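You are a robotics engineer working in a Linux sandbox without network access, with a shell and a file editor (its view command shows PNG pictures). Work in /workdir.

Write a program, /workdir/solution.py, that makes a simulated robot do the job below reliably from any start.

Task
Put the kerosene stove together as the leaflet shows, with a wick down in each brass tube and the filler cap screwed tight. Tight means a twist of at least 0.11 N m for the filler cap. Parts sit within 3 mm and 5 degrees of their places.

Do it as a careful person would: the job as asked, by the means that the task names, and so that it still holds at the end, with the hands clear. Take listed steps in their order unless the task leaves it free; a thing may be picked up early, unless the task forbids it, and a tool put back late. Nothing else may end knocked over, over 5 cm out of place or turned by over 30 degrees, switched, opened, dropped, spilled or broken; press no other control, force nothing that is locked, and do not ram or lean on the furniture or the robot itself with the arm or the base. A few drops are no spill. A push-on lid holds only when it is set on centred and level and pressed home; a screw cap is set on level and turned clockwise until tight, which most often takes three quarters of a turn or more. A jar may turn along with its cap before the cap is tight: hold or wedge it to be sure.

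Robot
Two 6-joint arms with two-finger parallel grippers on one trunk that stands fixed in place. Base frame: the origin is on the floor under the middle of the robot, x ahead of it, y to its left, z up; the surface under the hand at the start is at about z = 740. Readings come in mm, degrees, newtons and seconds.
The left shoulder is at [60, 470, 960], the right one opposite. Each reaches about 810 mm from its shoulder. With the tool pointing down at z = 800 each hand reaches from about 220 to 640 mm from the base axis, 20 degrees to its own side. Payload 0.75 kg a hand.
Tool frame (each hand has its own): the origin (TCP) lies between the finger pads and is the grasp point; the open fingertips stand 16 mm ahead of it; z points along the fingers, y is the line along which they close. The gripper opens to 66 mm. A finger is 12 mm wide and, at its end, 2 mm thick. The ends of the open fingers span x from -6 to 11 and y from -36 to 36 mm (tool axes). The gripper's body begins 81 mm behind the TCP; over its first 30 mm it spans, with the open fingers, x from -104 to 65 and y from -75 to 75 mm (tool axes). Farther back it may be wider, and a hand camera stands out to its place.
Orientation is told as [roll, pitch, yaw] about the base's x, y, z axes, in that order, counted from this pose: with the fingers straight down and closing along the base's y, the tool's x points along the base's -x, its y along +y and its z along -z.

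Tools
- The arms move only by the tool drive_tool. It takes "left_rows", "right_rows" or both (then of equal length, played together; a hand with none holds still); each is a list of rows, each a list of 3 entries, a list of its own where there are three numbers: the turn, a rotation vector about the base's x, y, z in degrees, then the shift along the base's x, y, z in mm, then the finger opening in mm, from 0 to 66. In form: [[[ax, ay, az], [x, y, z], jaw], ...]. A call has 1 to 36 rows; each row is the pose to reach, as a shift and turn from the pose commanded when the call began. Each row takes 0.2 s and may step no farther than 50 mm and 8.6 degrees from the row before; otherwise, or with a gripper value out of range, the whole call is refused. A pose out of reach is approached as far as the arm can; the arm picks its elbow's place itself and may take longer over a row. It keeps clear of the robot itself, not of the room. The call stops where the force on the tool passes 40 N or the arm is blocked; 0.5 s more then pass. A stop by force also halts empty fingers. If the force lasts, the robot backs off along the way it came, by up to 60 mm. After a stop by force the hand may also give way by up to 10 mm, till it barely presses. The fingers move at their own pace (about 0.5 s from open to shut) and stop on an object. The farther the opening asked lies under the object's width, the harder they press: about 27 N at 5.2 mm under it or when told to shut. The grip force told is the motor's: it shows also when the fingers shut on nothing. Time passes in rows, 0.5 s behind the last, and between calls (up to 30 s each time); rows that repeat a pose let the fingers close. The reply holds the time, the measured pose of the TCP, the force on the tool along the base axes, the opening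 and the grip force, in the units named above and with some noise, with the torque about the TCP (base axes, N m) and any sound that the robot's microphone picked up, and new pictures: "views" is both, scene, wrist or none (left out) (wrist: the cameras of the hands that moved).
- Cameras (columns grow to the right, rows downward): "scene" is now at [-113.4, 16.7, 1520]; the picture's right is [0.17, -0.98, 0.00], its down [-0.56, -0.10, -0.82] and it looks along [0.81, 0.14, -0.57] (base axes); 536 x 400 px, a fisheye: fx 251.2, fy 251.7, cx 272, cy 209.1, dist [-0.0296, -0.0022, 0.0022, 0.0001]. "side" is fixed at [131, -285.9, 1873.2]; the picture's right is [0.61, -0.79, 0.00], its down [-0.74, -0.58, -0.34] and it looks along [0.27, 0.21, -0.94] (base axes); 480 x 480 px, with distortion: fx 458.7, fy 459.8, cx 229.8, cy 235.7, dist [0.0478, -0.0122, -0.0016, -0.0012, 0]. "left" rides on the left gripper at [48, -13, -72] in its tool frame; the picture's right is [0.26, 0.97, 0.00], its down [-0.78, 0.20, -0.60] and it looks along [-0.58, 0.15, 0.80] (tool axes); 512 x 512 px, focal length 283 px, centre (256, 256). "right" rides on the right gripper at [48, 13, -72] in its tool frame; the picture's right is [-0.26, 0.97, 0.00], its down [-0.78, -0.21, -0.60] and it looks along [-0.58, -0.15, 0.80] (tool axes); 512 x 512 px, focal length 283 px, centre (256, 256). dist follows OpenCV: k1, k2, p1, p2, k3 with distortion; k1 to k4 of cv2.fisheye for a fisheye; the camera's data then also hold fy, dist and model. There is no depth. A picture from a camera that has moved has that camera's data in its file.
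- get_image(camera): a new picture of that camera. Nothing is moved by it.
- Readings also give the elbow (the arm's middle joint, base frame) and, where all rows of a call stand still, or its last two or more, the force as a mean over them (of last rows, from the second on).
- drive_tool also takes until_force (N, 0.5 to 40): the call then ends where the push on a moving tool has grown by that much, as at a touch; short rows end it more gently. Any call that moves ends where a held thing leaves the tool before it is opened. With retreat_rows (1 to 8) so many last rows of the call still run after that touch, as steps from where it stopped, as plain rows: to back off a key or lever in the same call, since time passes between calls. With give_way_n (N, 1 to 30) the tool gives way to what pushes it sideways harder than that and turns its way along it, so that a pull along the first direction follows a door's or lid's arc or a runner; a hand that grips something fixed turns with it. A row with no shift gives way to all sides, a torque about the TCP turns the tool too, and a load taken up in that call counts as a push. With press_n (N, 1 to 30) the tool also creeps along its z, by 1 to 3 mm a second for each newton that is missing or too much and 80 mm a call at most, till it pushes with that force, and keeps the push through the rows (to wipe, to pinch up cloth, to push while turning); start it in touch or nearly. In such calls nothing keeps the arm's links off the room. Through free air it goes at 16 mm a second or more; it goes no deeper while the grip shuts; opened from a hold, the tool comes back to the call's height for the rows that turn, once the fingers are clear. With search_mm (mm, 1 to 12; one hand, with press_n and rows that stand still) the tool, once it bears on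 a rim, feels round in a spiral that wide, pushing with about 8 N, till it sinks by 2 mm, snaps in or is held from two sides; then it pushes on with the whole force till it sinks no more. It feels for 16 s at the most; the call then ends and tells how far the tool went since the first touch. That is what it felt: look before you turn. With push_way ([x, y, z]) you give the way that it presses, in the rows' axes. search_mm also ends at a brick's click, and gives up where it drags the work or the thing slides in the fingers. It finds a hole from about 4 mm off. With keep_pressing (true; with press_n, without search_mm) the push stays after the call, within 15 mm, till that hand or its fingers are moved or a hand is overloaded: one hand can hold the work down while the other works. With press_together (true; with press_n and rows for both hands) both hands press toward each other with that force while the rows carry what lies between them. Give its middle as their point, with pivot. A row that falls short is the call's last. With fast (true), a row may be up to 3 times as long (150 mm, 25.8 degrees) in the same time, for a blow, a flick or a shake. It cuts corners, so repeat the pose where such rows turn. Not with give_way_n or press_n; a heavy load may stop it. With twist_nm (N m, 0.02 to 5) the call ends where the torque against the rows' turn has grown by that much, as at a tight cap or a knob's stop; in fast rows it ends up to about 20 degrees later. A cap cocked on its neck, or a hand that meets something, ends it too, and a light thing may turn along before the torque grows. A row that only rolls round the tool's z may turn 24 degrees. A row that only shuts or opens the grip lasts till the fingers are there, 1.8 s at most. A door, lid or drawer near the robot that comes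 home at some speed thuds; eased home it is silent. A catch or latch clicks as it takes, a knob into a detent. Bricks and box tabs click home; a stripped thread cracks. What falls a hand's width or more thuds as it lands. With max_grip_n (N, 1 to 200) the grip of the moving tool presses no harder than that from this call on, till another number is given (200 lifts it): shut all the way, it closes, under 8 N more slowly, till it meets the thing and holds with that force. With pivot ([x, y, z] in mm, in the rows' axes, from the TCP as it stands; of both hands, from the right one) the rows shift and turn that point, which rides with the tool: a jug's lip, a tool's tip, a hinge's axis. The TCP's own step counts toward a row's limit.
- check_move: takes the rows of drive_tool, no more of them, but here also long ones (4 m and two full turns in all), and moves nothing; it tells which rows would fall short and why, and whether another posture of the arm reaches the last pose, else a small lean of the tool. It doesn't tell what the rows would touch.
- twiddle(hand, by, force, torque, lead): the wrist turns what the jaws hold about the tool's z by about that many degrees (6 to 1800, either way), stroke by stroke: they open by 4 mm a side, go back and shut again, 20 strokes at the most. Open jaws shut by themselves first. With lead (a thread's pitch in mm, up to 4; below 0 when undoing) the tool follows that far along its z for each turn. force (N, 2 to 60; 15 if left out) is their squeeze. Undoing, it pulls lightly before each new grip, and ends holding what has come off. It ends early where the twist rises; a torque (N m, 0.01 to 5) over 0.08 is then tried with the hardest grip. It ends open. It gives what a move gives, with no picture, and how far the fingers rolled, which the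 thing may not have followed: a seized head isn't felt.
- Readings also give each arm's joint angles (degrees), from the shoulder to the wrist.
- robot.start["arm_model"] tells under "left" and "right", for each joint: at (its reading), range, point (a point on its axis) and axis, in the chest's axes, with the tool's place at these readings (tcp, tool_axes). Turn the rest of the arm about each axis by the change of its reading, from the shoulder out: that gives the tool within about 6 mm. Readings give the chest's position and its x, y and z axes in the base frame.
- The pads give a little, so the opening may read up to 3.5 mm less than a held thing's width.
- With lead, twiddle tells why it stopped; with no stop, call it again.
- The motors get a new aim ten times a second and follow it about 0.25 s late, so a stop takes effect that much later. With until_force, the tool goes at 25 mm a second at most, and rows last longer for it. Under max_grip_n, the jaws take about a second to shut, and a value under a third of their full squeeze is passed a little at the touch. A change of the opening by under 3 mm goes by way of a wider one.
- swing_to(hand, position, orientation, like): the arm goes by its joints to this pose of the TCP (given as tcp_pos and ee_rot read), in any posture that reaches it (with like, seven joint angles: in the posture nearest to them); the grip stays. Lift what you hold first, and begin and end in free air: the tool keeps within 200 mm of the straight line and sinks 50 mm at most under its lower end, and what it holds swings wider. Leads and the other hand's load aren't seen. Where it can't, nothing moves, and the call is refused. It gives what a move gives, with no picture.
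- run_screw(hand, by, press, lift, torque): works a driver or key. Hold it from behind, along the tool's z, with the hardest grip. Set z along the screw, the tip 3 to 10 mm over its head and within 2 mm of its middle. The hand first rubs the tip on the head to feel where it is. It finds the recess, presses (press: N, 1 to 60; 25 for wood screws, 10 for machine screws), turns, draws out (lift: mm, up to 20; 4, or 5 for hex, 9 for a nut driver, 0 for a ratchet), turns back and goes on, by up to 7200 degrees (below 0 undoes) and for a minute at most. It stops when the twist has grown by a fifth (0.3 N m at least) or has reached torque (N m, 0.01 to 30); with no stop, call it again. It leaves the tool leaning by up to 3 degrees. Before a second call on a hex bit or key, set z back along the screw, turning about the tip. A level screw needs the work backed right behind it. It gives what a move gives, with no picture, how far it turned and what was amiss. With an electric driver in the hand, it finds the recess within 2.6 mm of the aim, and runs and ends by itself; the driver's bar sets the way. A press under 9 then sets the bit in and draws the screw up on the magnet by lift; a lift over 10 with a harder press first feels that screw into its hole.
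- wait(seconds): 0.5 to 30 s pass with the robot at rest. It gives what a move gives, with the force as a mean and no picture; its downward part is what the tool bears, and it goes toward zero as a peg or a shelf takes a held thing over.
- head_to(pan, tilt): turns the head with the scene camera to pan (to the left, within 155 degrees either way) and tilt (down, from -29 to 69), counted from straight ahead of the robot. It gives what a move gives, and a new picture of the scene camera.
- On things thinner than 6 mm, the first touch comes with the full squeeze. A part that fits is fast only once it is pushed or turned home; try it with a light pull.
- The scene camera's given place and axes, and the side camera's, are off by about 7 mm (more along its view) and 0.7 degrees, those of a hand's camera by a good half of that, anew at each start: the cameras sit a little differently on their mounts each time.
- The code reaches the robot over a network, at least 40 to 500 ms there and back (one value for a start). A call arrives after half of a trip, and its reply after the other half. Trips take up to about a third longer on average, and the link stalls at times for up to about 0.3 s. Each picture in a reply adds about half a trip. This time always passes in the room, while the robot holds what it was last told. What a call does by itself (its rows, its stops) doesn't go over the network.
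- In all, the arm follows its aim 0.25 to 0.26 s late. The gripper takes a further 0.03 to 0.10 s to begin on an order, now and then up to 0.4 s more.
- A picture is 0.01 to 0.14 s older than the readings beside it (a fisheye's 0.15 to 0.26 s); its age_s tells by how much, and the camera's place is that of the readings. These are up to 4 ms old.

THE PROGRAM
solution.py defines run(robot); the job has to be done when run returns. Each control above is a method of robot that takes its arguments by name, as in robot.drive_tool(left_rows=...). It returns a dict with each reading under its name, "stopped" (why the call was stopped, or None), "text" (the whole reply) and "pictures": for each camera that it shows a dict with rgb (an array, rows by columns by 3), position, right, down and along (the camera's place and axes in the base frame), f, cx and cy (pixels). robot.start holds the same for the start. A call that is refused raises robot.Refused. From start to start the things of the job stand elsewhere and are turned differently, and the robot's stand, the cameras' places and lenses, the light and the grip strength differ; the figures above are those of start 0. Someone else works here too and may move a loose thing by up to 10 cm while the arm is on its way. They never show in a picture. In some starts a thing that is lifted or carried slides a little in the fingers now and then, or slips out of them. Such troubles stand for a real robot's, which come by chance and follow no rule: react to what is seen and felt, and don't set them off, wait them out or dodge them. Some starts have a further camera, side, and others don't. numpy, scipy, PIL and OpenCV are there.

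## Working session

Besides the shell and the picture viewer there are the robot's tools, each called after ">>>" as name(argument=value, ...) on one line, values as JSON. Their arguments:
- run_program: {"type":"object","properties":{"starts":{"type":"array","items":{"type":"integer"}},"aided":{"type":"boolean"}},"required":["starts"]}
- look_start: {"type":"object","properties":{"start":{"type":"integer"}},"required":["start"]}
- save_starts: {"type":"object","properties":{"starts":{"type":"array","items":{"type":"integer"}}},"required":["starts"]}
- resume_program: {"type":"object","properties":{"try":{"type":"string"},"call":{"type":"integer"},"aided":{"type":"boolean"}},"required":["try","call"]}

Start 0 reads:
clock: 0.0
left_tcp_pos: [414.5, 216.4, 974.8]
left_ee_rot: [0.7, 1.1, -0.1]
left_force: [-1.2, -0.5, 0.3]
left_torque: [0.0, 0.03, 0.01]
left_opening: 65.8
left_grip_force: 0.0
left_joint angles: [35.5, 17.2, 0.0, 83.3, 0.1, 80.8, 35.3]
left_elbow: [177.3, 386.8, 1230.4]
right_tcp_pos: [333.3, -115.5, 1006.3]
right_ee_rot: [-1.0, 0.8, 0.3]
right_force: [0.0, 0.7, -0.2]
right_torque: [-0.04, 0.04, 0.02]
right_opening: 65.8
right_grip_force: 0.1
right_joint angles: [52.4, 18.7, 0.0, 75.0, 0.1, 87.6, 52.1]
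right_elbow: [150.2, -346.5, 1226.5]
chest position: [0.0, -0.1, 959.9]
chest axes: [[1.0, 0.0, 0.0], [0.0, 1.0, 0.0], [0.0, 0.0, 1.0]]
head pan, tilt: [10.1, 34.5]
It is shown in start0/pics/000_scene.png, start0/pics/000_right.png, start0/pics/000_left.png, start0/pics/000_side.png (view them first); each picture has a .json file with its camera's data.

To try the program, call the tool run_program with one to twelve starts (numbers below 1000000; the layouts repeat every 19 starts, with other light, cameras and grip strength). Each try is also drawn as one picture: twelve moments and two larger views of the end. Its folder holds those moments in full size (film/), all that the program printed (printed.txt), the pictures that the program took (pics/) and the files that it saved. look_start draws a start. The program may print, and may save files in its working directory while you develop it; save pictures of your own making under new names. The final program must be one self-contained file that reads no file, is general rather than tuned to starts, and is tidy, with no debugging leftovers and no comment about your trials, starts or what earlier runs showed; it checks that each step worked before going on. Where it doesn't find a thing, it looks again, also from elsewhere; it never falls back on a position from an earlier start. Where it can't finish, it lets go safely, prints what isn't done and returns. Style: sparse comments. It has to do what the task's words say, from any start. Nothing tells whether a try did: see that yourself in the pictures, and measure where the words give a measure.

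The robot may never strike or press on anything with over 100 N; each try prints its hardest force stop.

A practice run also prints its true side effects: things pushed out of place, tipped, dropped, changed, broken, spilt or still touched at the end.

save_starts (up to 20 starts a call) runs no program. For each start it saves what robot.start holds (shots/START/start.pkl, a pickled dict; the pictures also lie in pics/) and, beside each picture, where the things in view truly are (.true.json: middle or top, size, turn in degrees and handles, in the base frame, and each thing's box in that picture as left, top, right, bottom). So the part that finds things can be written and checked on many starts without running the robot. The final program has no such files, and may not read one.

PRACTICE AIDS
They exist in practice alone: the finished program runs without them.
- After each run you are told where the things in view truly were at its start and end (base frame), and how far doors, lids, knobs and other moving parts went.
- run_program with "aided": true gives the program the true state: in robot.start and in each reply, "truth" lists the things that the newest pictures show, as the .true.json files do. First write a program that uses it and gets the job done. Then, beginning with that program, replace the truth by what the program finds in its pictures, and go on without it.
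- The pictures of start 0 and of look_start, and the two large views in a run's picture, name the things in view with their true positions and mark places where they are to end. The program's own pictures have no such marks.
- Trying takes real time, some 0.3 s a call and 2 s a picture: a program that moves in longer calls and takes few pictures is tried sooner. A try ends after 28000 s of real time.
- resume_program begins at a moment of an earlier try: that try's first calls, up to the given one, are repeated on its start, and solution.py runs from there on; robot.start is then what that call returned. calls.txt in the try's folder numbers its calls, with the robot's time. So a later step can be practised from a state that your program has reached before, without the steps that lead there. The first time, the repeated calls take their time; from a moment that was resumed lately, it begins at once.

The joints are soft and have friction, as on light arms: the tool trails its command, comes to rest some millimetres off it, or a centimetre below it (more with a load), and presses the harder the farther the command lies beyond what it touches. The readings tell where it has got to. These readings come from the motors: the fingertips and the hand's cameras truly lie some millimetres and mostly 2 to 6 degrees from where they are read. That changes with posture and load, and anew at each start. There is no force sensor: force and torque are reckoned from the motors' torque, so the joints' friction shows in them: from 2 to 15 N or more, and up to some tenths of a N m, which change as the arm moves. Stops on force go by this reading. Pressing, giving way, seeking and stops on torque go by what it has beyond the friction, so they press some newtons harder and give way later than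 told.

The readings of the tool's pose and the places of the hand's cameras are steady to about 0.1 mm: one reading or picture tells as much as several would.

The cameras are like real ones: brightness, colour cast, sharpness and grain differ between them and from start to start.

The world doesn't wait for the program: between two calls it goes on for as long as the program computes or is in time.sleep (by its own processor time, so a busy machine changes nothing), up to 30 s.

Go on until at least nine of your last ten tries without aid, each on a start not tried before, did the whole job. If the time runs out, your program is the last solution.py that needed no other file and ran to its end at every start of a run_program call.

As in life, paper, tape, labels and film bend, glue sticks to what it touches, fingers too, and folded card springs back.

```bash
cd /workdir; ls -laR . | head -50; nproc; free -g; python3 -c "import cv2, numpy, scipy; print(cv2.__version__, numpy.__version__, scipy.__version__)"
```

```text
.:
total 16
drwxr-xr-x  4 agent agent 4096 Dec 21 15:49 .
drwxr-xr-x 22 root  root  4096 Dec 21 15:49 ..
drwxr-xr-x  2 agent agent 4096 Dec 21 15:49 pics
drwxr-xr-x  3 agent agent 4096 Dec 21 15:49 start0

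./pics:
total 8
drwxr-xr-x 2 agent agent 4096 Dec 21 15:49 .
drwxr-xr-x 4 agent agent 4096 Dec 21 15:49 ..

./start0:
total 12
drwxr-xr-x 3 agent agent 4096 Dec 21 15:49 .
drwxr-xr-x 4 agent agent 4096 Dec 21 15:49 ..
drwxr-xr-x 2 agent agent 4096 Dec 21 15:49 pics

./start0/pics:
total 1260
drwxr-xr-x 2 agent agent   4096 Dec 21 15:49 .
drwxr-xr-x 3 agent agent   4096 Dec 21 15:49 ..
-rw-r--r-- 1 agent agent    195 Jan  1  1970 000_left.json
-rw-r--r-- 1 agent agent 311695 Jan  1  1970 000_left.png
-rw-r--r-- 1 agent agent    198 Jan  1  1970 000_right.json
-rw-r--r-- 1 agent agent 323659 Jan  1  1970 000_right.png
-rw-r--r-- 1 agent agent    272 Jan  1  1970 000_scene.json
-rw-r--r-- 1 agent agent 271208 Jan  1  1970 000_scene.png
-rw-r--r-- 1 agent agent    276 Jan  1  1970 000_side.json
-rw-r--r-- 1 agent agent 347524 Jan  1  1970 000_side.png
2
               total        used        free      shared  buff/cache   available
Mem:               3           0           3           0           0           3
Swap:              0           0           0
4.12.0 2.3.5 1.16.1
```

View /workdir/start0/pics/000_scene.png

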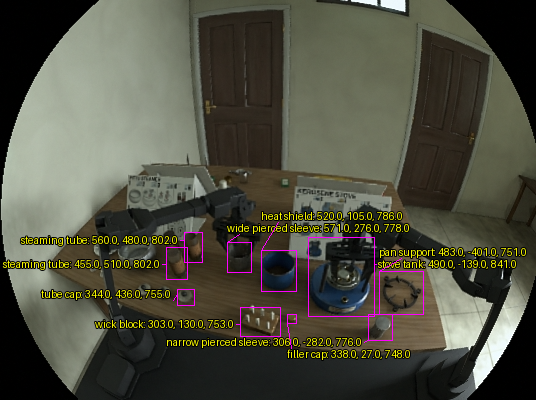

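View /workdir/start0/pics/000_right.png

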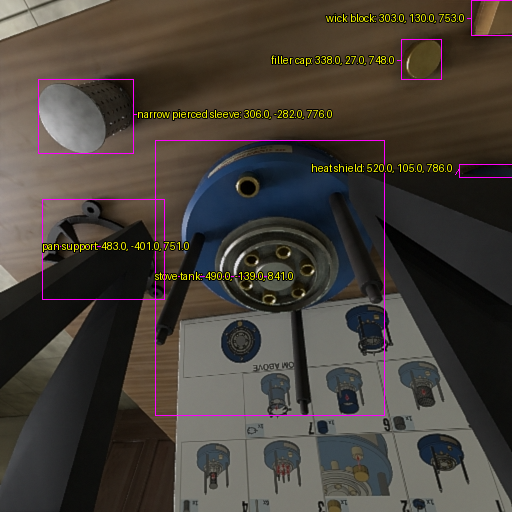

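View /workdir/start0/pics/000_left.png

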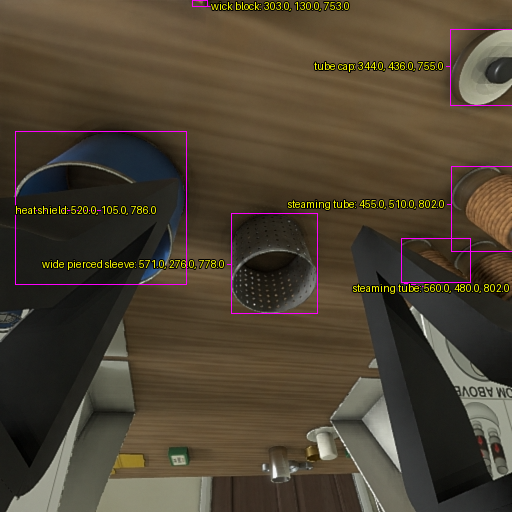

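View /workdir/start0/pics/000_side.png

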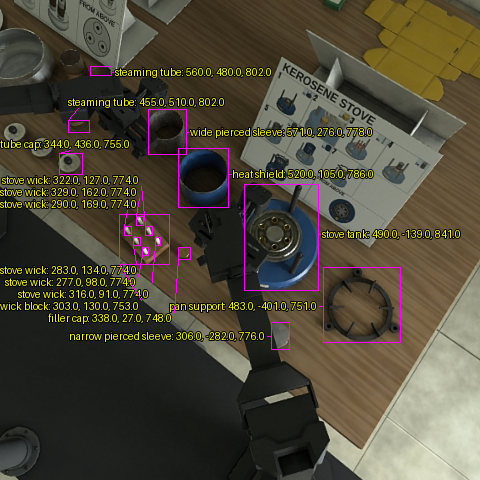

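>>> save_starts(starts=[0,1,2,3,4,5,6,7,8,9,10,11,12,13,14,15,16,17,18])

```text
shots/0: start.pkl, pics/000_scene.true.json, pics/000_right.true.json, pics/000_left.true.json, pics/000_side.true.json
shots/1: start.pkl, pics/000_scene.true.json, pics/000_right.true.json, pics/000_left.true.json, pics/000_side.true.json
shots/2: start.pkl, pics/000_scene.true.json, pics/000_right.true.json, pics/000_left.true.json, pics/000_side.true.json
shots/3: start.pkl, pics/000_scene.true.json, pics/000_right.true.json, pics/000_left.true.json, pics/000_side.true.json
shots/4: start.pkl, pics/000_scene.true.json, pics/000_right.true.json, pics/000_left.true.json, pics/000_side.true.json
shots/5: start.pkl, pics/000_scene.true.json, pics/000_right.true.json, pics/000_left.true.json, pics/000_side.true.json
shots/6: start.pkl, pics/000_scene.true.json, pics/000_right.true.json, pics/000_left.true.json, pics/000_side.true.json
shots/7: start.pkl, pics/000_scene.true.json, pics/000_right.true.json, pics/000_left.true.json, pics/000_side.true.json
shots/8: start.pkl, pics/000_scene.true.json, pics/000_right.true.json, pics/000_left.true.json, pics/000_side.true.json
shots/9: start.pkl, pics/000_scene.true.json, pics/000_right.true.json, pics/000_left.true.json, pics/000_side.true.json
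shots/10: start.pkl, pics/000_scene.true.json, pics/000_right.true.json, pics/000_left.true.json, pics/000_side.true.json
shots/11: start.pkl, pics/000_scene.true.json, pics/000_right.true.json, pics/000_left.true.json, pics/000_side.true.json
shots/12: start.pkl, pics/000_scene.true.json, pics/000_right.true.json, pics/000_left.true.json, pics/000_side.true.json
shots/13: start.pkl, pics/000_scene.true.json, pics/000_right.true.json, pics/000_left.true.json, pics/000_side.true.json
shots/14: start.pkl, pics/000_scene.true.json, pics/000_right.true.json, pics/000_left.true.json, pics/000_side.true.json
shots/15: start.pkl, pics/000_scene.true.json, pics/000_right.true.json, pics/000_left.true.json, pics/000_side.true.json
shots/16: start.pkl, pics/000_scene.true.json, pics/000_right.true.json, pics/000_left.true.json, pics/000_side.true.json
shots/17: start.pkl, pics/000_scene.true.json, pics/000_right.true.json, pics/000_left.true.json, pics/000_side.true.json
shots/18: start.pkl, pics/000_scene.true.json, pics/000_right.true.json, pics/000_left.true.json, pics/000_side.true.json
```

```bash
cd /workdir; cat start0/pics/*.json
```

```text
{"position": [367.6, 202.9, 1047.9], "right": [-0.2555, 0.9667, 0.0158], "down": [0.7867, 0.1983, 0.5846], "along": [0.562, 0.1617, -0.8112], "f": 283.4, "cx": 256.0, "cy": 256.0, "age_s": 0.048}{"position": [286.1, -101.9, 1079.0], "right": [0.249, 0.9683, -0.0206], "down": [0.7854, -0.1895, 0.5893], "along": [0.5667, -0.1629, -0.8077], "f": 283.4, "cx": 256.0, "cy": 256.0, "age_s": 0.031}{"position": [-113.4, 16.7, 1520.0], "right": [0.1749, -0.9846, 0.0], "down": [-0.5579, -0.0991, -0.824], "along": [0.8113, 0.1441, -0.5666], "f": 251.2, "cx": 272.0, "cy": 209.1, "fy": 251.7, "dist": [-0.0296, -0.0022, 0.0022, 0.0001], "model": "fisheye",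 "age_s": 0.259}{"position": [131.0, -285.9, 1873.2], "right": [0.6141, -0.7892, 0.0], "down": [-0.7426, -0.5778, -0.3387], "along": [0.2673, 0.208, -0.9409], "f": 458.7, "cx": 229.8, "cy": 235.7, "fy": 459.8, "dist": [0.0478, -0.0122, -0.0016, -0.0012, 0], "model": "radial", "age_s": 0.033}
```

```bash
cd /workdir; ls shots/0 shots/0/pics; python3 - <<'E'
import json,pickle
for c in ['scene','right','left','side']:
    print(c); 
    d=json.load(open(f'shots/0/pics/000_{c}.true.json'))
    print(json.dumps(d)[:6000])
s=pickle.load(open('shots/0/start.pkl','rb'))
for k,v in s.items():
    if k=='pictures':
        for c,p in v.items(): print(c,{a:(b if a!='rgb' else b.shape) for a,b in p.items()})
    else: print(k,repr(v))
E
```

```text
shots/0:
pics
start.pkl

shots/0/pics:
000_left.json
000_left.png
000_left.true.json
000_right.json
000_right.png
000_right.true.json
000_scene.json
000_scene.png
000_scene.true.json
000_side.json
000_side.png
000_side.true.json
scene
{"time_s": 0.0, "things": [{"name": "stove tank", "centre": [490.0, -139.0, 841.0], "size": [226.0, 226.0, 202.0], "yaw": -84.0, "tilt": 0, "foot_top_z": [740.0, 942.0], "box": [308, 237, 374, 316]}, {"name": "stove wick", "centre": [290.0, 169.0, 774.0], "size": [10.0, 10.0, 56.0], "yaw": -100.0, "tilt": 0, "foot_top_z": [746.0, 802.0]}, {"name": "stove wick", "centre": [283.0, 134.0, 774.0], "size": [10.0, 10.0, 56.0], "yaw": -100.0, "tilt": 0, "foot_top_z": [746.0, 802.0]}, {"name": "stove wick", "centre": [277.0, 98.0, 774.0], "size": [10.0, 10.0, 56.0], "yaw": -100.0, "tilt": 0, "foot_top_z": [746.0, 802.0]}, {"name": "stove wick", "centre": [329.0, 162.0, 774.0], "size": [10.0, 10.0, 56.0], "yaw": -100.0, "tilt": 0, "foot_top_z": [746.0, 802.0]}, {"name": "stove wick", "centre": [322.0, 127.0, 774.0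], "size": [10.0, 10.0, 56.0], "yaw": -100.0, "tilt": 0, "foot_top_z": [746.0, 802.0]}, {"name": "stove wick", "centre": [316.0, 91.0, 774.0], "size": [10.0, 10.0, 56.0], "yaw": -100.0, "tilt": 0, "foot_top_z": [746.0, 802.0]}, {"name": "narrow pierced sleeve", "centre": [306.0, -282.0, 776.0], "size": [56.0, 56.0, 73.0], "yaw": 105.0, "tilt": 0, "foot_top_z": [740.0, 813.0], "box": [368, 314, 392, 340]}, {"name": "wide pierced sleeve", "centre": [571.0, 276.0, 778.0], "size": [96.0, 96.0, 76.0], "yaw": 58.0, "tilt": 0, "foot_top_z": [740.0, 816.0], "box": [227, 242, 251, 272]}, {"name": "heat shield", "centre": [520.0, 105.0, 786.0], "size": [126.0, 126.0, 92.0], "yaw": -96.0, "tilt": 0, "foot_top_z": [740.0, 832.0], "box": [261, 250, 296, 291]}, {"name": "pan support", "centre": [483.0, -401.0, 751.0], "size": [182.0, 181.0, 22.0], "yaw": 66.0, "tilt": 0, "foot_top_z": [740.0, 762.0], "box": [379, 271, 423, 314]}, {"name": "filler cap", "centre": [338.0, 27.0, 748.0], "size": [30.0, 30.0, 16.0], "yaw": 170.0, "tilt": 0, "foot_top_z": [740.0, 756.0], "box": [287, 314, 296, 323]}, {"name": "wick block", "centre": [303.0, 130.0, 753.0], "size": [108.0, 74.0, 26.0], "yaw": -100.0, "tilt": 0, "foot_top_z": [740.0, 766.0], "box": [240, 307, 280, 336]}, {"name": "tube cap", "centre": [344.0, 436.0, 755.0], "size": [59.0, 59.0, 31.0], "yaw": -90.0, "tilt": 0, "foot_top_z": [740.0, 771.0], "box": [177, 289, 194, 305]}, {"name": "steaming tube", "centre": [455.0, 510.0, 802.0], "size": [60.0, 60.0, 125.0], "yaw": -90.0, "tilt": 0, "foot_top_z": [740.0, 865.0], "box": [166, 247, 187, 279]}, {"name": "steaming tube", "centre": [560.0, 480.0, 802.0], "size": [60.0, 60.0, 125.0], "yaw": -90.0, "tilt": 0, "foot_top_z": [740.0, 865.0], "box": [184, 232, 202, 262]}]}
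right
{"time_s": 0.0, "things": [{"name": "stove tank", "centre": [490.0, -139.0, 841.0], "size": [226.0, 226.0, 202.0], "yaw": -84.0, "tilt": 0, "foot_top_z": [740.0, 942.0], "box": [155, 140, 384, 415]}, {"name": "stove wick", "centre": [290.0, 169.0, 774.0], "size": [10.0, 10.0, 56.0], "yaw": -100.0, "tilt": 0, "foot_top_z": [746.0, 802.0]}, {"name": "stove wick", "centre": [283.0, 134.0, 774.0], "size": [10.0, 10.0, 56.0], "yaw": -100.0, "tilt": 0, "foot_top_z": [746.0, 802.0]}, {"name": "stove wick", "centre": [277.0, 98.0, 774.0], "size": [10.0, 10.0, 56.0], "yaw": -100.0, "tilt": 0, "foot_top_z": [746.0, 802.0]}, {"name": "stove wick", "centre": [329.0, 162.0, 774.0], "size": [10.0, 10.0, 56.0], "yaw": -100.0, "tilt": 0, "foot_top_z": [746.0, 802.0]}, {"name": "stove wick", "centre": [322.0, 127.0, 774.0], "size": [10.0, 10.0, 56.0], "yaw": -100.0, "tilt": 0, "foot_top_z": [746.0, 802.0]}, {"name": "stove wick", "centre": [316.0, 91.0, 774.0], "size": [10.0, 10.0, 56.0], "yaw": -100.0, "tilt": 0, "foot_top_z": [746.0, 802.0]}, {"name": "narrow pierced sleeve", "centre": [306.0, -282.0, 776.0], "size": [56.0, 56.0, 73.0], "yaw": 105.0, "tilt": 0, "foot_top_z": [740.0, 813.0], "box": [38, 79, 133, 153]}, {"name": "wide pierced sleeve", "centre": [571.0, 276.0, 778.0], "size": [96.0, 96.0, 76.0], "yaw": 58.0, "tilt": 0, "foot_top_z": [740.0, 816.0]}, {"name": "heat shield", "centre": [520.0, 105.0, 786.0], "size": [126.0, 126.0, 92.0], "yaw": -96.0, "tilt": 0, "foot_top_z": [740.0, 832.0], "box": [459, 164, 512, 177]}, {"name": "pan support", "centre": [483.0, -401.0, 751.0], "size": [182.0, 181.0, 22.0], "yaw": 66.0, "tilt": 0, "foot_top_z": [740.0, 762.0], "box": [42, 199, 164, 299]}, {"name": "filler cap", "centre": [338.0, 27.0, 748.0], "size": [30.0, 30.0, 16.0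], "yaw": 170.0, "tilt": 0, "foot_top_z": [740.0, 756.0], "box": [401, 39, 441, 79]}, {"name": "wick block", "centre": [303.0, 130.0, 753.0], "size": [108.0, 74.0, 26.0], "yaw": -100.0, "tilt": 0, "foot_top_z": [740.0, 766.0], "box": [471, 0, 512, 35]}, {"name": "tube cap", "centre": [344.0, 436.0, 755.0], "size": [59.0, 59.0, 31.0], "yaw": -90.0, "tilt": 0, "foot_top_z": [740.0, 771.0]}, {"name": "steaming tube", "centre": [455.0, 510.0, 802.0], "size": [60.0, 60.0, 125.0], "yaw": -90.0, "tilt": 0, "foot_top_z": [740.0, 865.0]}, {"name": "steaming tube", "centre": [560.0, 480.0, 802.0], "size": [60.0, 60.0, 125.0], "yaw": -90.0, "tilt": 0, "foot_top_z": [740.0, 865.0]}]}
left
{"time_s": 0.0, "things": [{"name": "stove tank", "centre": [490.0, -139.0, 841.0], "size": [226.0, 226.0, 202.0], "yaw": -84.0, "tilt": 0, "foot_top_z": [740.0, 942.0]}, {"name": "stove wick", "centre": [290.0, 169.0, 774.0], "size": [10.0, 10.0, 56.0], "yaw": -100.0, "tilt": 0, "foot_top_z": [746.0, 802.0]}, {"name": "stove wick", "centre": [283.0, 134.0, 774.0], "size": [10.0, 10.0, 56.0], "yaw": -100.0, "tilt": 0, "foot_top_z": [746.0, 802.0]}, {"name": "stove wick", "centre": [277.0, 98.0, 774.0], "size": [10.0, 10.0, 56.0], "yaw": -100.0, "tilt": 0, "foot_top_z": [746.0, 802.0]}, {"name": "stove wick", "centre": [329.0, 162.0, 774.0], "size": [10.0, 10.0, 56.0], "yaw": -100.0, "tilt": 0, "foot_top_z": [746.0, 802.0]}, {"name": "stove wick", "centre": [322.0, 127.0, 774.0], "size": [10.0, 10.0, 56.0], "yaw": -100.0, "tilt": 0, "foot_top_z": [746.0, 802.0]}, {"name": "stove wick", "centre": [316.0, 91.0, 774.0], "size": [10.0, 10.0, 56.0], "yaw": -100.0, "tilt": 0, "foot_top_z": [746.0, 802.0]}, {"name": "narrow pierced sleeve", "centre": [306.0, -282.0, 776.0], "size": [56.0, 56.0, 73.0], "yaw":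 105.0, "tilt": 0, "foot_top_z": [740.0, 813.0]}, {"name": "wide pierced sleeve", "centre": [571.0, 276.0, 778.0], "size": [96.0, 96.0, 76.0], "yaw": 58.0, "tilt": 0, "foot_top_z": [740.0, 816.0], "box": [231, 213, 317, 313]}, {"name": "heat shield", "centre": [520.0, 105.0, 786.0], "size": [126.0, 126.0, 92.0], "yaw": -96.0, "tilt": 0, "foot_top_z": [740.0, 832.0], "box": [15, 131, 186, 284]}, {"name": "pan support", "centre": [483.0, -401.0, 751.0], "size": [182.0, 181.0, 22.0], "yaw": 66.0, "tilt": 0, "foot_top_z": [740.0, 762.0]}, {"name": "filler cap", "centre": [338.0, 27.0, 748.0], "size": [30.0, 30.0, 16.0], "yaw": 170.0, "tilt": 0, "foot_top_z": [740.0, 756.0]}, {"name": "wick block", "centre": [303.0, 130.0, 753.0], "size": [108.0, 74.0, 26.0], "yaw": -100.0, "tilt": 0, "foot_top_z": [740.0, 766.0], "box": [192, 0, 207, 6]}, {"name": "tube cap", "centre": [344.0, 436.0, 755.0], "size": [59.0, 59.0, 31.0], "yaw": -90.0, "tilt": 0, "foot_top_z": [740.0, 771.0], "box": [450, 29, 512, 105]}, {"name": "steaming tube", "centre": [455.0, 510.0, 802.0], "size": [60.0, 60.0, 125.0], "yaw": -90.0, "tilt": 0, "foot_top_z": [740.0, 865.0], "box": [451, 166, 512, 251]}, {"name": "steaming tube", "centre": [560.0, 480.0, 802.0], "size": [60.0, 60.0, 125.0], "yaw": -90.0, "tilt": 0, "foot_top_z": [740.0, 865.0], "box": [401, 238, 470, 282]}]}
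side
{"time_s": 0.0, "things": [{"name": "stove tank", "centre": [490.0, -139.0, 841.0], "size": [226.0, 226.0, 202.0], "yaw": -84.0, "tilt": 0, "foot_top_z": [740.0, 942.0], "box": [244, 184, 318, 290]}, {"name": "stove wick", "centre": [290.0, 169.0, 774.0], "size": [10.0, 10.0, 56.0], "yaw": -100.0, "tilt": 0, "foot_top_z": [746.0, 802.0], "box": [124, 226, 131, 235]}, {"name": "stove wick", "centre": [283.0, 134.0, 774.0], "size": [10.0, 10.0, 56.0], "yaw": -100.0, "tilt": 0, "foot_top_z": [746.0, 802.0], "box": [133, 237, 140, 245]}, {"name": "stove wick", "centre": [277.0, 98.0, 774.0], "size": [10.0, 10.0, 56.0], "yaw": -100.0, "tilt": 0, "foot_top_z": [746.0, 802.0], "box": [142, 247, 148, 255]}, {"name": "stove wick", "centre": [329.0, 162.0, 774.0], "size": [10.0, 10.0, 56.0], "yaw": -100.0, "tilt": 0, "foot_top_z": [746.0, 802.0], "box": [136, 216, 143, 225]}, {"name": "stove wick", "centre": [322.0, 127.0, 774.0], "size": [10.0, 10.0, 56.0], "yaw": -100.0, "tilt": 0, "foot_top_z": [746.0, 802.0], "box": [145, 226, 152, 235]}, {"name": "stove wick", "centre": [316.0, 91.0, 774.0], "size": [10.0, 10.0, 56.0], "yaw": -100.0, "tilt": 0, "foot_top_z": [746.0, 802.0], "box": [155, 237, 160, 245]}, {"name": "narrow pierced sleeve", "centre": [306.0, -282.0, 776.0], "size": [56.0, 56.0, 73.0], "yaw": 105.0, "tilt": 0, "foot_top_z": [740.0, 813.0], "box": [271, 322, 289, 349]}, {"name": "wide pierced sleeve", "centre": [571.0, 276.0, 778.0], "size": [96.0, 96.0, 76.0], "yaw": 58.0, "tilt": 0, "foot_top_z": [740.0, 816.0], "box": [148, 109, 186, 154]}, {"name": "heat shield", "centre": [520.0, 105.0, 786.0], "size": [126.0, 126.0, 92.0], "yaw": -96.0, "tilt": 0, "foot_top_z": [740.0, 832.0], "box": [178, 148, 228, 207]}, {"name": "pan support", "centre": [483.0, -401.0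, 751.0], "size": [182.0, 181.0, 22.0], "yaw": 66.0, "tilt": 0, "foot_top_z": [740.0, 762.0], "box": [323, 267, 400, 342]}, {"name": "filler cap", "centre": [338.0, 27.0, 748.0], "size": [30.0, 30.0, 16.0], "yaw": 170.0, "tilt": 0, "foot_top_z": [740.0, 756.0], "box": [178, 247, 190, 259]}, {"name": "wick block", "centre": [303.0, 130.0, 753.0], "size": [108.0, 74.0, 26.0], "yaw": -100.0, "tilt": 0, "foot_top_z": [740.0, 766.0], "box": [119, 214, 169, 264]}, {"name": "tube cap", "centre": [344.0, 436.0, 755.0], "size": [59.0, 59.0, 31.0], "yaw": -90.0, "tilt": 0, "foot_top_z": [740.0, 771.0], "box": [59, 153, 82, 174]}, {"name": "steaming tube", "centre": [455.0, 510.0, 802.0], "size": [60.0, 60.0, 125.0], "yaw": -90.0, "tilt": 0, "foot_top_z": [740.0, 865.0], "box": [68, 120, 89, 132]}, {"name": "steaming tube", "centre": [560.0, 480.0, 802.0], "size": [60.0, 60.0, 125.0], "yaw": -90.0, "tilt": 0, "foot_top_z": [740.0, 865.0], "box": [90, 66, 111, 75]}]}
stopped None
text 'clock: 0.0\nleft_tcp_pos: [414.5, 216.4, 974.8]\nleft_ee_rot: [0.7, 1.1, -0.1]\nleft_force: [-1.2, -0.5, 0.3]\nleft_torque: [0.0, 0.03, 0.01]\nleft_opening: 65.8\nleft_grip_force: 0.0\nleft_joint angles: [35.5, 17.2, 0.0, 83.3, 0.1, 80.8, 35.3]\nleft_elbow: [177.3, 386.8, 1230.4]\nright_tcp_pos: [333.3, -115.5, 1006.3]\nright_ee_rot: [-1.0, 0.8, 0.3]\nright_force: [0.0, 0.7, -0.2]\nright_torque: [-0.04, 0.04, 0.02]\nright_opening: 65.8\nright_grip_force: 0.1\nright_joint angles: [52.4, 18.7, 0.0, 75.0, 0.1, 87.6, 52.1]\nright_elbow: [150.2, -346.5, 1226.5]\nchest position: [0.0, -0.1, 959.9]\nchest axes: [[1.0, 0.0, 0.0], [0.0, 1.0, 0.0], [0.0, 0.0, 1.0]]\nhead pan, tilt: [10.1, 34.5]'
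clock 0.0
left_tcp_pos [414.5, 216.4, 974.8]
left_ee_rot [0.7, 1.1, -0.1]
left_force [-1.2, -0.5, 0.3]
left_torque [0.0, 0.03, 0.01]
left_opening 65.8
left_grip_force 0.0
left_joint angles [35.5, 17.2, 0.0, 83.3, 0.1, 80.8, 35.3]
left_elbow [177.3, 386.8, 1230.4]
right_tcp_pos [333.3, -115.5, 1006.3]
right_ee_rot [-1.0, 0.8, 0.3]
right_force [0.0, 0.7, -0.2]
right_torque [-0.04, 0.04, 0.02]
right_opening 65.8
right_grip_force 0.1
right_joint angles [52.4, 18.7, 0.0, 75.0, 0.1, 87.6, 52.1]
right_elbow [150.2, -346.5, 1226.5]
chest position [0.0, -0.1, 959.9]
chest axes [[1.0, 0.0, 0.0], [0.0, 1.0, 0.0], [0.0, 0.0, 1.0]]
head pan, tilt [10.1, 34.5]
scene {'position': array([-113.4,   16.7, 1520. ]), 'right': array([ 0.1749, -0.9846,  0.    ]), 'down': array([-0.5579, -0.0991, -0.824 ]), 'along': array([ 0.8113,  0.1441, -0.5666]), 'f': 251.2, 'cx': 272.0, 'cy': 209.1, 'fy': 251.7, 'dist': array([-0.0296, -0.0022,  0.0022,  0.0001]), 'model': 'fisheye', 'age_s': 0.259, 'rgb': (400, 536, 3)}
right {'position': array([ 286.1, -101.9, 1079. ]), 'right': array([ 0.249 ,  0.9683, -0.0206]), 'down': array([ 0.7854, -0.1895,  0.5893]), 'along': array([ 0.5667, -0.1629, -0.8077]), 'f': 283.4, 'cx': 256.0, 'cy': 256.0, 'age_s': 0.031, 'rgb': (512, 512, 3)}
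left {'position': array([ 367.6,  202.9, 1047.9]), 'right': array([-0.2555,  0.9667,  0.0158]), 'down': array([0.7867, 0.1983, 0.5846]), 'along': array([ 0.562 ,  0.1617, -0.8112]), 'f': 283.4, 'cx': 256.0, 'cy': 256.0, 'age_s': 0.048, 'rgb': (512, 512, 3)}
side {'position': array([ 131. , -285.9, 1873.2]), 'right': array([ 0.6141, -0.7892,  0.    ]), 'down': array([-0.7426, -0.5778, -0.3387]), 'along': array([ 0.2673,  0.208 , -0.9409]), 'f': 458.7, 'cx': 229.8, 'cy': 235.7, 'fy': 459.8, 'dist': array([ 0.0478, -0.0122, -0.0016, -0.0012,  0.    ]), 'model': 'radial', 'age_s': 0.033, 'rgb': (480, 480, 3)}
arm_model {'left': {'at': [35.54, 17.16, 0.0, 83.33, 0.06, 80.81, 35.33], 'range': [[-175.0, 175.0], [-104.0, 70.0], [0.0, 0.0], [2.0, 178.0], [-175.0, 175.0], [-105.0, 126.0], [-175.0, 175.0]], 'point': [[60.0, 470.0, -48.0], [60.0, 470.0, 0.0], [60.0, 470.0, 0.0], [178.3, 385.5, 269.1], [338.3, 271.1, 232.7], [418.3, 214.0, 214.5], [416.3, 215.3, 109.7]], 'axis': [[0.0, 0.0, -1.0], [0.5813, 0.8137, 0.0], [0.0, 0.0, 0.0], [0.5813, 0.8137, 0.0], [-0.8001, 0.5716, 0.1821], [0.5811, 0.8138, -0.0011], [0.0192, -0.0123, 0.9997]], 'slides': [False, False, False, False, False, False, False], 'tcp': [414.6, 216.5, 14.8], 'tool_axes': [[-0.9998, 0.0026, 0.0184], [0.0028, 0.9999, 0.0123], [-0.0184, 0.0123, -0.9998]]}, 'right': {'at': [52.37, 18.68, 0.0, 74.98, 0.07, 87.6, 52.06], 'range': [[-175.0, 175.0], [-104.0, 70.0], [0.0, 0.0], [2.0, 178.0], [-175.0, 175.0], [-105.0, 126.0], [-175.0, 175.0]], 'point': [[60.0, -470.0, -48.1], [60.0, -470.0, 0.0], [60.0, -470.0, 0.0], [153.1, -349.2, 265.1], [275.0, -191.1, 252.3], [335.9, -112.1, 246.0], [334.4, -113.8, 141.2]], 'axis': [[0.0, 0.0, 1.0], [-0.792, 0.6106, 0.0], [0.0, 0.0, 0.0], [-0.792, 0.6106, 0.0], [0.6093, 0.7904, -0.0638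], [-0.7919, 0.6106, 0.0013], [-0.0145, -0.0167, -0.9998]], 'slides': [False, False, False, False, False, False, False], 'tcp': [333.1, -115.4, 46.3], 'tool_axes': [[-0.9999, -0.0045, 0.0138], [-0.0047, 0.9999, -0.0166], [-0.0137, -0.0167, -0.9998]]}}
```

```bash
cd /workdir; python3 - <<'E'
import json,pickle
import numpy as np, cv2
for i in range(19):
    s=pickle.load(open(f'shots/{i}/start.pkl','rb'))
    print('---',i,list(s['pictures']),s['left_tcp_pos'],s['right_tcp_pos'],s['head pan, tilt'],s['chest position'], s['pictures']['scene']['position'],s['pictures']['scene']['f'], s['pictures']['scene']['rgb'].shape, s['pictures']['left']['f'])
    th={}
    for c in s['pictures']:
        d=json.load(open(f'shots/{i}/pics/000_{c}.true.json'))
        for t in d['things']:
            th[(t['name'],tuple(t['centre']))]=t
    for k,t in th.items():
        if t['name']!='stove wick': print('   ',t['name'],t['centre'],t['size'],t['yaw'],t['tilt'])
    print('    wicks',sum(t['name']=='stove wick' for t in th.values()), [t['size'] for t in th.values() if t['name']=='stove wick'][:1])
E
```

```text
--- 0 ['scene', 'right', 'left', 'side'] [414.5, 216.4, 974.8] [333.3, -115.5, 1006.3] [10.1, 34.5] [0.0, -0.1, 959.9] [-113.4   16.7 1520. ] 251.2 (400, 536, 3) 283.4
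    stove tank [490.0, -139.0, 841.0] [226.0, 226.0, 202.0] -84.0 0
    narrow pierced sleeve [306.0, -282.0, 776.0] [56.0, 56.0, 73.0] 105.0 0
    wide pierced sleeve [571.0, 276.0, 778.0] [96.0, 96.0, 76.0] 58.0 0
    heat shield [520.0, 105.0, 786.0] [126.0, 126.0, 92.0] -96.0 0
    pan support [483.0, -401.0, 751.0] [182.0, 181.0, 22.0] 66.0 0
    filler cap [338.0, 27.0, 748.0] [30.0, 30.0, 16.0] 170.0 0
    wick block [303.0, 130.0, 753.0] [108.0, 74.0, 26.0] -100.0 0
    tube cap [344.0, 436.0, 755.0] [59.0, 59.0, 31.0] -90.0 0
    steaming tube [455.0, 510.0, 802.0] [60.0, 60.0, 125.0] -90.0 0
    steaming tube [560.0, 480.0, 802.0] [60.0, 60.0, 125.0] -90.0 0
    wicks 6 [[10.0, 10.0, 56.0]]
--- 1 ['scene', 'right', 'left', 'side'] [304.8, 180.9, 1086.3] [327.2, -132.0, 1009.5] [3.1, 36.7] [0.1, -0.1, 959.9] [-113.5    5.1 1516.4] 251.2 (400, 536, 3) 283.4
    stove tank [487.0, -101.0, 841.0] [226.0, 226.0, 202.0] -180.0 0
    narrow pierced sleeve [311.0, -153.0, 776.0] [56.0, 56.0, 73.0] -46.0 0
    wide pierced sleeve [521.0, 338.0, 778.0] [96.0, 96.0, 76.0] 85.0 0
    heat shield [510.0, 125.0, 786.0] [126.0, 126.0, 92.0] 96.0 0
    pan support [487.0, -346.0, 751.0] [182.0, 181.0, 22.0] 89.0 0
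    filler cap [342.0, 40.0, 748.0] [30.0, 30.0, 16.0] 180.0 0
    wick block [348.0, 144.0, 753.0] [108.0, 74.0, 26.0] -106.0 0
    leaflet [719.0, -78.0, 873.0] [420.0, 193.0, 265.0] -90.0 0
    wicks 6 [[10.0, 10.0, 56.0]]
--- 2 ['scene', 'right', 'left', 'side'] [397.8, 378.4, 1020.6] [287.0, -18.7, 1034.9] [-2.2, 41.6] [-0.0, -0.1, 960.0] [-117.    -3.4 1508.5] 251.2 (400, 536, 3) 283.4
    stove tank [498.0, -13.0, 841.0] [226.0, 226.0, 202.0] 176.0 0
    narrow pierced sleeve [286.0, 95.0, 776.0] [56.0, 56.0, 73.0] -83.0 0
    wide pierced sleeve [378.0, 500.0, 778.0] [96.0, 96.0, 76.0] -42.0 0
    heat shield [500.0, 252.0, 786.0] [126.0, 126.0, 92.0] 64.0 0
    pan support [446.0, -248.0, 751.0] [182.0, 181.0, 22.0] 85.0 0
    filler cap [302.0, 366.0, 748.0] [30.0, 30.0, 16.0] 76.0 0
    wick block [327.0, 239.0, 753.0] [108.0, 74.0, 26.0] -116.0 0
    tube cap [344.0, 636.0, 755.0] [59.0, 59.0, 31.0] -90.0 0
    steaming tube [455.0, 710.0, 802.0] [60.0, 60.0, 125.0] -90.0 0
    steaming tube [560.0, 680.0, 802.0] [60.0, 60.0, 125.0] -90.0 0
    wicks 6 [[10.0, 10.0, 56.0]]
--- 3 ['scene', 'right', 'left', 'side'] [267.6, 111.2, 1070.7] [258.4, -130.0, 1081.4] [-21.6, 53.5] [0.0, 0.1, 959.9] [-134.1  -28.9 1491. ] 251.2 (400, 536, 3) 283.4
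    stove tank [545.0, -99.0, 841.0] [226.0, 226.0, 202.0] -86.0 0
    narrow pierced sleeve [362.0, -192.0, 776.0] [56.0, 56.0, 73.0] 170.0 0
    wide pierced sleeve [463.0, 316.0, 778.0] [96.0, 96.0, 76.0] -102.0 0
    heat shield [583.0, 144.0, 786.0] [126.0, 126.0, 92.0] -8.0 0
    pan support [523.0, -413.0, 751.0] [182.0, 181.0, 22.0] 35.0 0
    filler cap [368.0, 235.0, 748.0] [30.0, 30.0, 16.0] 52.0 0
    wick block [359.0, 102.0, 753.0] [108.0, 74.0, 26.0] -108.0 0
    wicks 6 [[10.0, 10.0, 56.0]]
--- 4 ['scene', 'right', 'left', 'side'] [361.2, 289.5, 1105.4] [333.2, -115.1, 975.8] [-4.1, 51.6] [-0.0, 0.1, 960.0] [-126.7   -5.9 1493.6] 251.2 (400, 536, 3) 283.4
    stove tank [524.0, -48.0, 841.0] [226.0, 226.0, 202.0] 165.0 0
    narrow pierced sleeve [361.0, -284.0, 776.0] [56.0, 56.0, 73.0] -171.0 0
    wide pierced sleeve [554.0, 428.0, 778.0] [96.0, 96.0, 76.0] -7.0 0
    heat shield [543.0, 221.0, 786.0] [126.0, 126.0, 92.0] 123.0 0
    pan support [534.0, -336.0, 751.0] [182.0, 181.0, 22.0] 158.0 0
    filler cap [323.0, -157.0, 748.0] [30.0, 30.0, 16.0] 21.0 0
    wick block [369.0, 180.0, 753.0] [108.0, 74.0, 26.0] -95.0 0
    tube cap [394.0, 536.0, 755.0] [59.0, 59.0, 31.0] -90.0 0
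    wicks 6 [[10.0, 10.0, 56.0]]
--- 5 ['scene', 'right', 'left', 'side'] [376.5, 181.6, 975.2] [339.8, -93.8, 998.6] [-20.5, 45.0] [0.0, -0.0, 959.9] [-125.4  -30.5 1503.2] 251.2 (400, 536, 3) 283.4
    stove tank [463.0, -77.0, 841.0] [226.0, 226.0, 202.0] -91.0 0
    narrow pierced sleeve [290.0, -87.0, 776.0] [56.0, 56.0, 73.0] 165.0 0
    wide pierced sleeve [519.0, 331.0, 778.0] [96.0, 96.0, 76.0] 11.0 0
    heat shield [553.0, 129.0, 786.0] [126.0, 126.0, 92.0] -94.0 0
    pan support [487.0, -348.0, 751.0] [182.0, 181.0, 22.0] 166.0 0
    filler cap [303.0, 83.0, 748.0] [30.0, 30.0, 16.0] -156.0 0
    wick block [324.0, 186.0, 753.0] [108.0, 74.0, 26.0] -75.0 0
    tube cap [344.0, 486.0, 755.0] [59.0, 59.0, 31.0] -90.0 0
    steaming tube [455.0, 560.0, 802.0] [60.0, 60.0, 125.0] -90.0 0
    leaflet [739.0, -80.0, 873.0] [420.0, 193.0, 265.0] -90.0 0
    wicks 6 [[10.0, 10.0, 56.0]]
--- 6 ['scene', 'right', 'left', 'side'] [341.4, 92.7, 1030.3] [323.9, -141.2, 1024.3] [-24.5, 68.8] [-0.1, 0.1, 960.3] [-153.4  -24.4 1472.6] 251.2 (400, 536, 3) 283.4
    stove tank [516.0, -168.0, 841.0] [226.0, 226.0, 202.0] -63.0 0
    narrow pierced sleeve [333.0, -386.0, 776.0] [56.0, 56.0, 73.0] 78.0 0
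    wide pierced sleeve [381.0, 308.0, 778.0] [96.0, 96.0, 76.0] -64.0 0
    heat shield [539.0, 111.0, 786.0] [126.0, 126.0, 92.0] -28.0 0
    pan support [645.0, -459.0, 751.0] [182.0, 181.0, 22.0] -85.0 0
    filler cap [405.0, 186.0, 748.0] [30.0, 30.0, 16.0] -143.0 0
    wick block [395.0, 60.0, 753.0] [108.0, 74.0, 26.0] -92.0 0
    tube cap [394.0, 436.0, 755.0] [59.0, 59.0, 31.0] -90.0 0
    wicks 6 [[10.0, 10.0, 56.0]]
--- 7 ['scene', 'right', 'left', 'side'] [323.2, 145.7, 1062.8] [326.9, -134.6, 1036.1] [-22.2, 28.1] [0.1, 0.1, 959.8] [-115.8  -37.1 1530.8] 251.2 (400, 536, 3) 283.4
    stove tank [542.0, -93.0, 841.0] [226.0, 226.0, 202.0] -84.0 0
    narrow pierced sleeve [355.0, 40.0, 776.0] [56.0, 56.0, 73.0] -27.0 0
    wide pierced sleeve [635.0, 262.0, 778.0] [96.0, 96.0, 76.0] 12.0 0
    heat shield [610.0, 125.0, 786.0] [126.0, 126.0, 92.0] -90.0 0
    pan support [540.0, -354.0, 751.0] [182.0, 181.0, 22.0] 18.0 0
    filler cap [368.0, -210.0, 748.0] [30.0, 30.0, 16.0] 116.0 0
    wick block [452.0, 194.0, 753.0] [108.0, 74.0, 26.0] -117.0 0
    wicks 6 [[10.0, 10.0, 56.0]]
--- 8 ['scene', 'right', 'left', 'side'] [345.5, 235.1, 1007.8] [338.0, -100.4, 1041.7] [23.7, 62.1] [-0.1, -0.0, 960.1] [-144.7   27.3 1480. ] 251.2 (400, 536, 3) 283.4
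    stove tank [481.0, -24.0, 841.0] [226.0, 226.0, 202.0] -89.0 0
    narrow pierced sleeve [286.0, -147.0, 776.0] [56.0, 56.0, 73.0] 13.0 0
    wide pierced sleeve [532.0, 337.0, 778.0] [96.0, 96.0, 76.0] 98.0 0
    heat shield [560.0, 175.0, 786.0] [126.0, 126.0, 92.0] -90.0 0
    pan support [485.0, -292.0, 751.0] [182.0, 181.0, 22.0] 173.0 0
    filler cap [272.0, -48.0, 748.0] [30.0, 30.0, 16.0] 25.0 0
    wick block [337.0, 191.0, 753.0] [108.0, 74.0, 26.0] -97.0 0
    tube cap [344.0, 536.0, 755.0] [59.0, 59.0, 31.0] -90.0 0
    steaming tube [455.0, 610.0, 802.0] [60.0, 60.0, 125.0] -90.0 0
    wicks 6 [[10.0, 10.0, 56.0]]
--- 9 ['scene', 'right', 'left', 'side'] [311.0, 170.1, 1096.3] [339.8, -94.2, 1024.1] [-0.6, 38.3] [-0.1, -0.0, 960.0] [-1.1440e+02 -1.0000e+00  1.5138e+03] 251.2 (400, 536, 3) 283.4
    stove tank [501.0, -93.0, 841.0] [226.0, 226.0, 202.0] -178.0 0
    narrow pierced sleeve [317.0, 1.0, 776.0] [56.0, 56.0, 73.0] -74.0 0
    wide pierced sleeve [507.0, 351.0, 778.0] [96.0, 96.0, 76.0] 158.0 0
    heat shield [576.0, 160.0, 786.0] [126.0, 126.0, 92.0] -86.0 0
    pan support [572.0, -382.0, 751.0] [182.0, 181.0, 22.0] -93.0 0
    filler cap [449.0, 244.0, 748.0] [30.0, 30.0, 16.0] -114.0 0
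    wick block [423.0, 141.0, 753.0] [108.0, 74.0, 26.0] -92.0 0
    wicks 6 [[10.0, 10.0, 56.0]]
--- 10 ['scene', 'right', 'left', 'side'] [326.9, 136.3, 1040.2] [270.1, -101.7, 1058.0] [-26.2, 66.4] [0.0, 0.1, 960.0] [-151.1  -27.5 1475.1] 251.2 (400, 536, 3) 283.4
    stove tank [525.0, -80.0, 841.0] [226.0, 226.0, 202.0] -90.0 0
    narrow pierced sleeve [323.0, -315.0, 776.0] [56.0, 56.0, 73.0] 147.0 0
    wide pierced sleeve [404.0, 299.0, 778.0] [96.0, 96.0, 76.0] 52.0 0
    heat shield [610.0, 125.0, 786.0] [126.0, 126.0, 92.0] -90.0 0
    pan support [488.0, -349.0, 751.0] [182.0, 181.0, 22.0] -172.0 0
    filler cap [463.0, 104.0, 748.0] [30.0, 30.0, 16.0] 120.0 0
    wick block [370.0, 142.0, 753.0] [108.0, 74.0, 26.0] -89.0 0
    tube cap [394.0, 486.0, 755.0] [59.0, 59.0, 31.0] -90.0 0
    wicks 6 [[10.0, 10.0, 56.0]]
--- 11 ['scene', 'right', 'left', 'side'] [308.2, 283.8, 1106.3] [351.0, -10.6, 995.1] [15.8, 31.2] [-0.0, 0.0, 960.0] [-113.7   26.4 1525.5] 251.2 (400, 536, 3) 283.4
    stove tank [497.0, 29.0, 841.0] [226.0, 226.0, 202.0] -83.0 0
    narrow pierced sleeve [301.0, -115.0, 776.0] [56.0, 56.0, 73.0] -28.0 0
    wide pierced sleeve [365.0, 474.0, 778.0] [96.0, 96.0, 76.0] -72.0 0
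    heat shield [502.0, 270.0, 786.0] [126.0, 126.0, 92.0] 72.0 0
    pan support [398.0, -280.0, 751.0] [182.0, 181.0, 22.0] 1.0 0
    filler cap [293.0, 57.0, 748.0] [30.0, 30.0, 16.0] 42.0 0
    wick block [307.0, 274.0, 753.0] [108.0, 74.0, 26.0] -109.0 0
    leaflet [739.0, 20.0, 873.0] [420.0, 193.0, 265.0] -90.0 0
    wicks 6 [[10.0, 10.0, 56.0]]
--- 12 ['scene', 'right', 'left', 'side'] [423.5, 412.8, 1086.4] [287.2, -4.3, 1034.1] [20.2, 53.0] [0.2, -0.1, 959.7] [-132.8   27.4 1491.7] 251.2 (400, 536, 3) 283.4
    stove tank [507.0, 17.0, 841.0] [226.0, 226.0, 202.0] -87.0 0
    narrow pierced sleeve [330.0, -78.0, 776.0] [56.0, 56.0, 73.0] -95.0 0
    wide pierced sleeve [522.0, 455.0, 778.0] [96.0, 96.0, 76.0] -92.0 0
    heat shield [515.0, 254.0, 786.0] [126.0, 126.0, 92.0] -114.0 0
    pan support [431.0, -249.0, 751.0] [182.0, 181.0, 22.0] -168.0 0
    filler cap [274.0, 187.0, 748.0] [30.0, 30.0, 16.0] 153.0 0
    wick block [346.0, 288.0, 753.0] [108.0, 74.0, 26.0] -89.0 0
    steaming tube [455.0, 660.0, 802.0] [60.0, 60.0, 125.0] -90.0 0
    tube cap [344.0, 586.0, 755.0] [59.0, 59.0, 31.0] -90.0 0
    steaming tube [560.0, 630.0, 802.0] [60.0, 60.0, 125.0] -90.0 0
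    wicks 6 [[10.0, 10.0, 56.0]]
--- 13 ['scene', 'right', 'left', 'side'] [337.2, 247.9, 1052.8] [278.4, -76.7, 1066.9] [-9.4, 66.7] [0.1, -0.2, 960.0] [-146.   -10.1 1474.8] 251.2 (400, 536, 3) 283.4
    stove tank [567.0, -18.0, 841.0] [226.0, 226.0, 202.0] -93.0 0
    narrow pierced sleeve [370.0, -254.0, 776.0] [56.0, 56.0, 73.0] 67.0 0
    wide pierced sleeve [469.0, 380.0, 778.0] [96.0, 96.0, 76.0] -127.0 0
    heat shield [619.0, 201.0, 786.0] [126.0, 126.0, 92.0] 61.0 0
    pan support [610.0, -278.0, 751.0] [182.0, 181.0, 22.0] 10.0 0
    filler cap [369.0, -19.0, 748.0] [30.0, 30.0, 16.0] -100.0 0
    wick block [455.0, 228.0, 753.0] [108.0, 74.0, 26.0] -127.0 0
    tube cap [444.0, 536.0, 755.0] [59.0, 59.0, 31.0] -90.0 0
    wicks 6 [[10.0, 10.0, 56.0]]
--- 14 ['scene', 'right', 'left', 'side'] [352.0, 226.0, 1028.7] [347.2, -55.9, 995.3] [-3.0, 58.4] [0.1, -0.0, 959.9] [-134.4   -3.9 1484.5] 251.2 (400, 536, 3) 283.4
    stove tank [451.0, -37.0, 841.0] [226.0, 226.0, 202.0] -88.0 0
    narrow pierced sleeve [283.0, -12.0, 776.0] [56.0, 56.0, 73.0] 17.0 0
    wide pierced sleeve [518.0, 328.0, 778.0] [96.0, 96.0, 76.0] -12.0 0
    heat shield [499.0, 187.0, 786.0] [126.0, 126.0, 92.0] -88.0 0
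    pan support [479.0, -300.0, 751.0] [182.0, 181.0, 22.0] 55.0 0
    filler cap [284.0, 67.0, 748.0] [30.0, 30.0, 16.0] 110.0 0
    wick block [337.0, 174.0, 753.0] [108.0, 74.0, 26.0] -63.0 0
    tube cap [344.0, 536.0, 755.0] [59.0, 59.0, 31.0] -90.0 0
    leaflet [739.0, -30.0, 873.0] [420.0, 193.0, 265.0] -90.0 0
    wicks 6 [[10.0, 10.0, 56.0]]
--- 15 ['scene', 'right', 'left', 'side'] [354.3, 221.0, 1019.9] [323.6, -141.3, 1013.0] [-30.8, 68.4] [-0.0, 0.1, 960.0] [-156.   -30.5 1473. ] 251.2 (400, 536, 3) 283.4
    stove tank [418.0, -77.0, 841.0] [226.0, 226.0, 202.0] -86.0 0
    narrow pierced sleeve [404.0, -257.0, 776.0] [56.0, 56.0, 73.0] -60.0 0
    wide pierced sleeve [448.0, 253.0, 778.0] [96.0, 96.0, 76.0] 87.0 0
    heat shield [510.0, 125.0, 786.0] [126.0, 126.0, 92.0] -90.0 0
    pan support [502.0, -412.0, 751.0] [182.0, 181.0, 22.0] 173.0 0
    filler cap [305.0, -380.0, 748.0] [30.0, 30.0, 16.0] -1.0 0
    wick block [325.0, 139.0, 753.0] [108.0, 74.0, 26.0] -117.0 0
    tube cap [294.0, 486.0, 755.0] [59.0, 59.0, 31.0] -90.0 0
    steaming tube [405.0, 560.0, 802.0] [60.0, 60.0, 125.0] -90.0 0
    steaming tube [510.0, 530.0, 802.0] [60.0, 60.0, 125.0] -90.0 0
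    wicks 6 [[10.0, 10.0, 56.0]]
--- 16 ['scene', 'right', 'left', 'side'] [315.1, 160.9, 1027.7] [275.1, -87.4, 1061.2] [1.4, 61.7] [0.0, -0.0, 960.0] [-138.5    1.7 1480.4] 251.2 (400, 536, 3) 283.4
    stove tank [478.0, -130.0, 841.0] [226.0, 226.0, 202.0] 89.0 0
    narrow pierced sleeve [310.0, -130.0, 776.0] [56.0, 56.0, 73.0] -107.0 0
    wide pierced sleeve [448.0, 253.0, 778.0] [96.0, 96.0, 76.0] -72.0 0
    heat shield [658.0, 183.0, 786.0] [126.0, 126.0, 92.0] -90.0 0
    pan support [479.0, -390.0, 751.0] [182.0, 181.0, 22.0] -135.0 0
    filler cap [451.0, 33.0, 748.0] [30.0, 30.0, 16.0] -158.0 0
    wick block [301.0, 73.0, 753.0] [108.0, 74.0, 26.0] -91.0 0
    tube cap [344.0, 436.0, 755.0] [59.0, 59.0, 31.0] -90.0 0
    steaming tube [455.0, 510.0, 802.0] [60.0, 60.0, 125.0] -90.0 0
    wicks 6 [[10.0, 10.0, 56.0]]
--- 17 ['scene', 'right', 'left', 'side'] [302.4, 184.7, 1105.6] [344.1, -75.2, 1002.1] [6.9, 53.0] [-0.1, 0.1, 960.2] [-128.6    9.5 1491.5] 251.2 (400, 536, 3) 283.4
    stove tank [497.0, -62.0, 841.0] [226.0, 226.0, 202.0] 91.0 0
    narrow pierced sleeve [303.0, -228.0, 776.0] [56.0, 56.0, 73.0] 120.0 0
    wide pierced sleeve [545.0, 384.0, 778.0] [96.0, 96.0, 76.0] -84.0 0
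    heat shield [529.0, 165.0, 786.0] [126.0, 126.0, 92.0] 112.0 0
    pan support [479.0, -331.0, 751.0] [182.0, 181.0, 22.0] -65.0 0
    filler cap [298.0, -41.0, 748.0] [30.0, 30.0, 16.0] -85.0 0
    wick block [330.0, 162.0, 753.0] [108.0, 74.0, 26.0] -101.0 0
    leaflet [737.0, -30.0, 873.0] [420.0, 193.0, 265.0] -90.0 0
    wicks 6 [[10.0, 10.0, 56.0]]
--- 18 ['scene', 'right', 'left', 'side'] [302.4, 185.3, 1072.1] [333.5, -115.1, 1021.3] [12.7, 65.2] [0.0, -0.0, 960.0] [-144.8   14.  1476.3] 251.2 (400, 536, 3) 283.4
    stove tank [576.0, -24.0, 841.0] [226.0, 226.0, 202.0] -89.0 0
    narrow pierced sleeve [407.0, 57.0, 776.0] [56.0, 56.0, 73.0] 119.0 0
    wide pierced sleeve [547.0, 348.0, 778.0] [96.0, 96.0, 76.0] 40.0 0
    heat shield [634.0, 175.0, 786.0] [126.0, 126.0, 92.0] -90.0 0
    pan support [534.0, -330.0, 751.0] [182.0, 181.0, 22.0] -84.0 0
    filler cap [422.0, -128.0, 748.0] [30.0, 30.0, 16.0] 94.0 0
    wick block [504.0, 195.0, 753.0] [108.0, 74.0, 26.0] -94.0 0
    wicks 6 [[10.0, 10.0, 56.0]]
```

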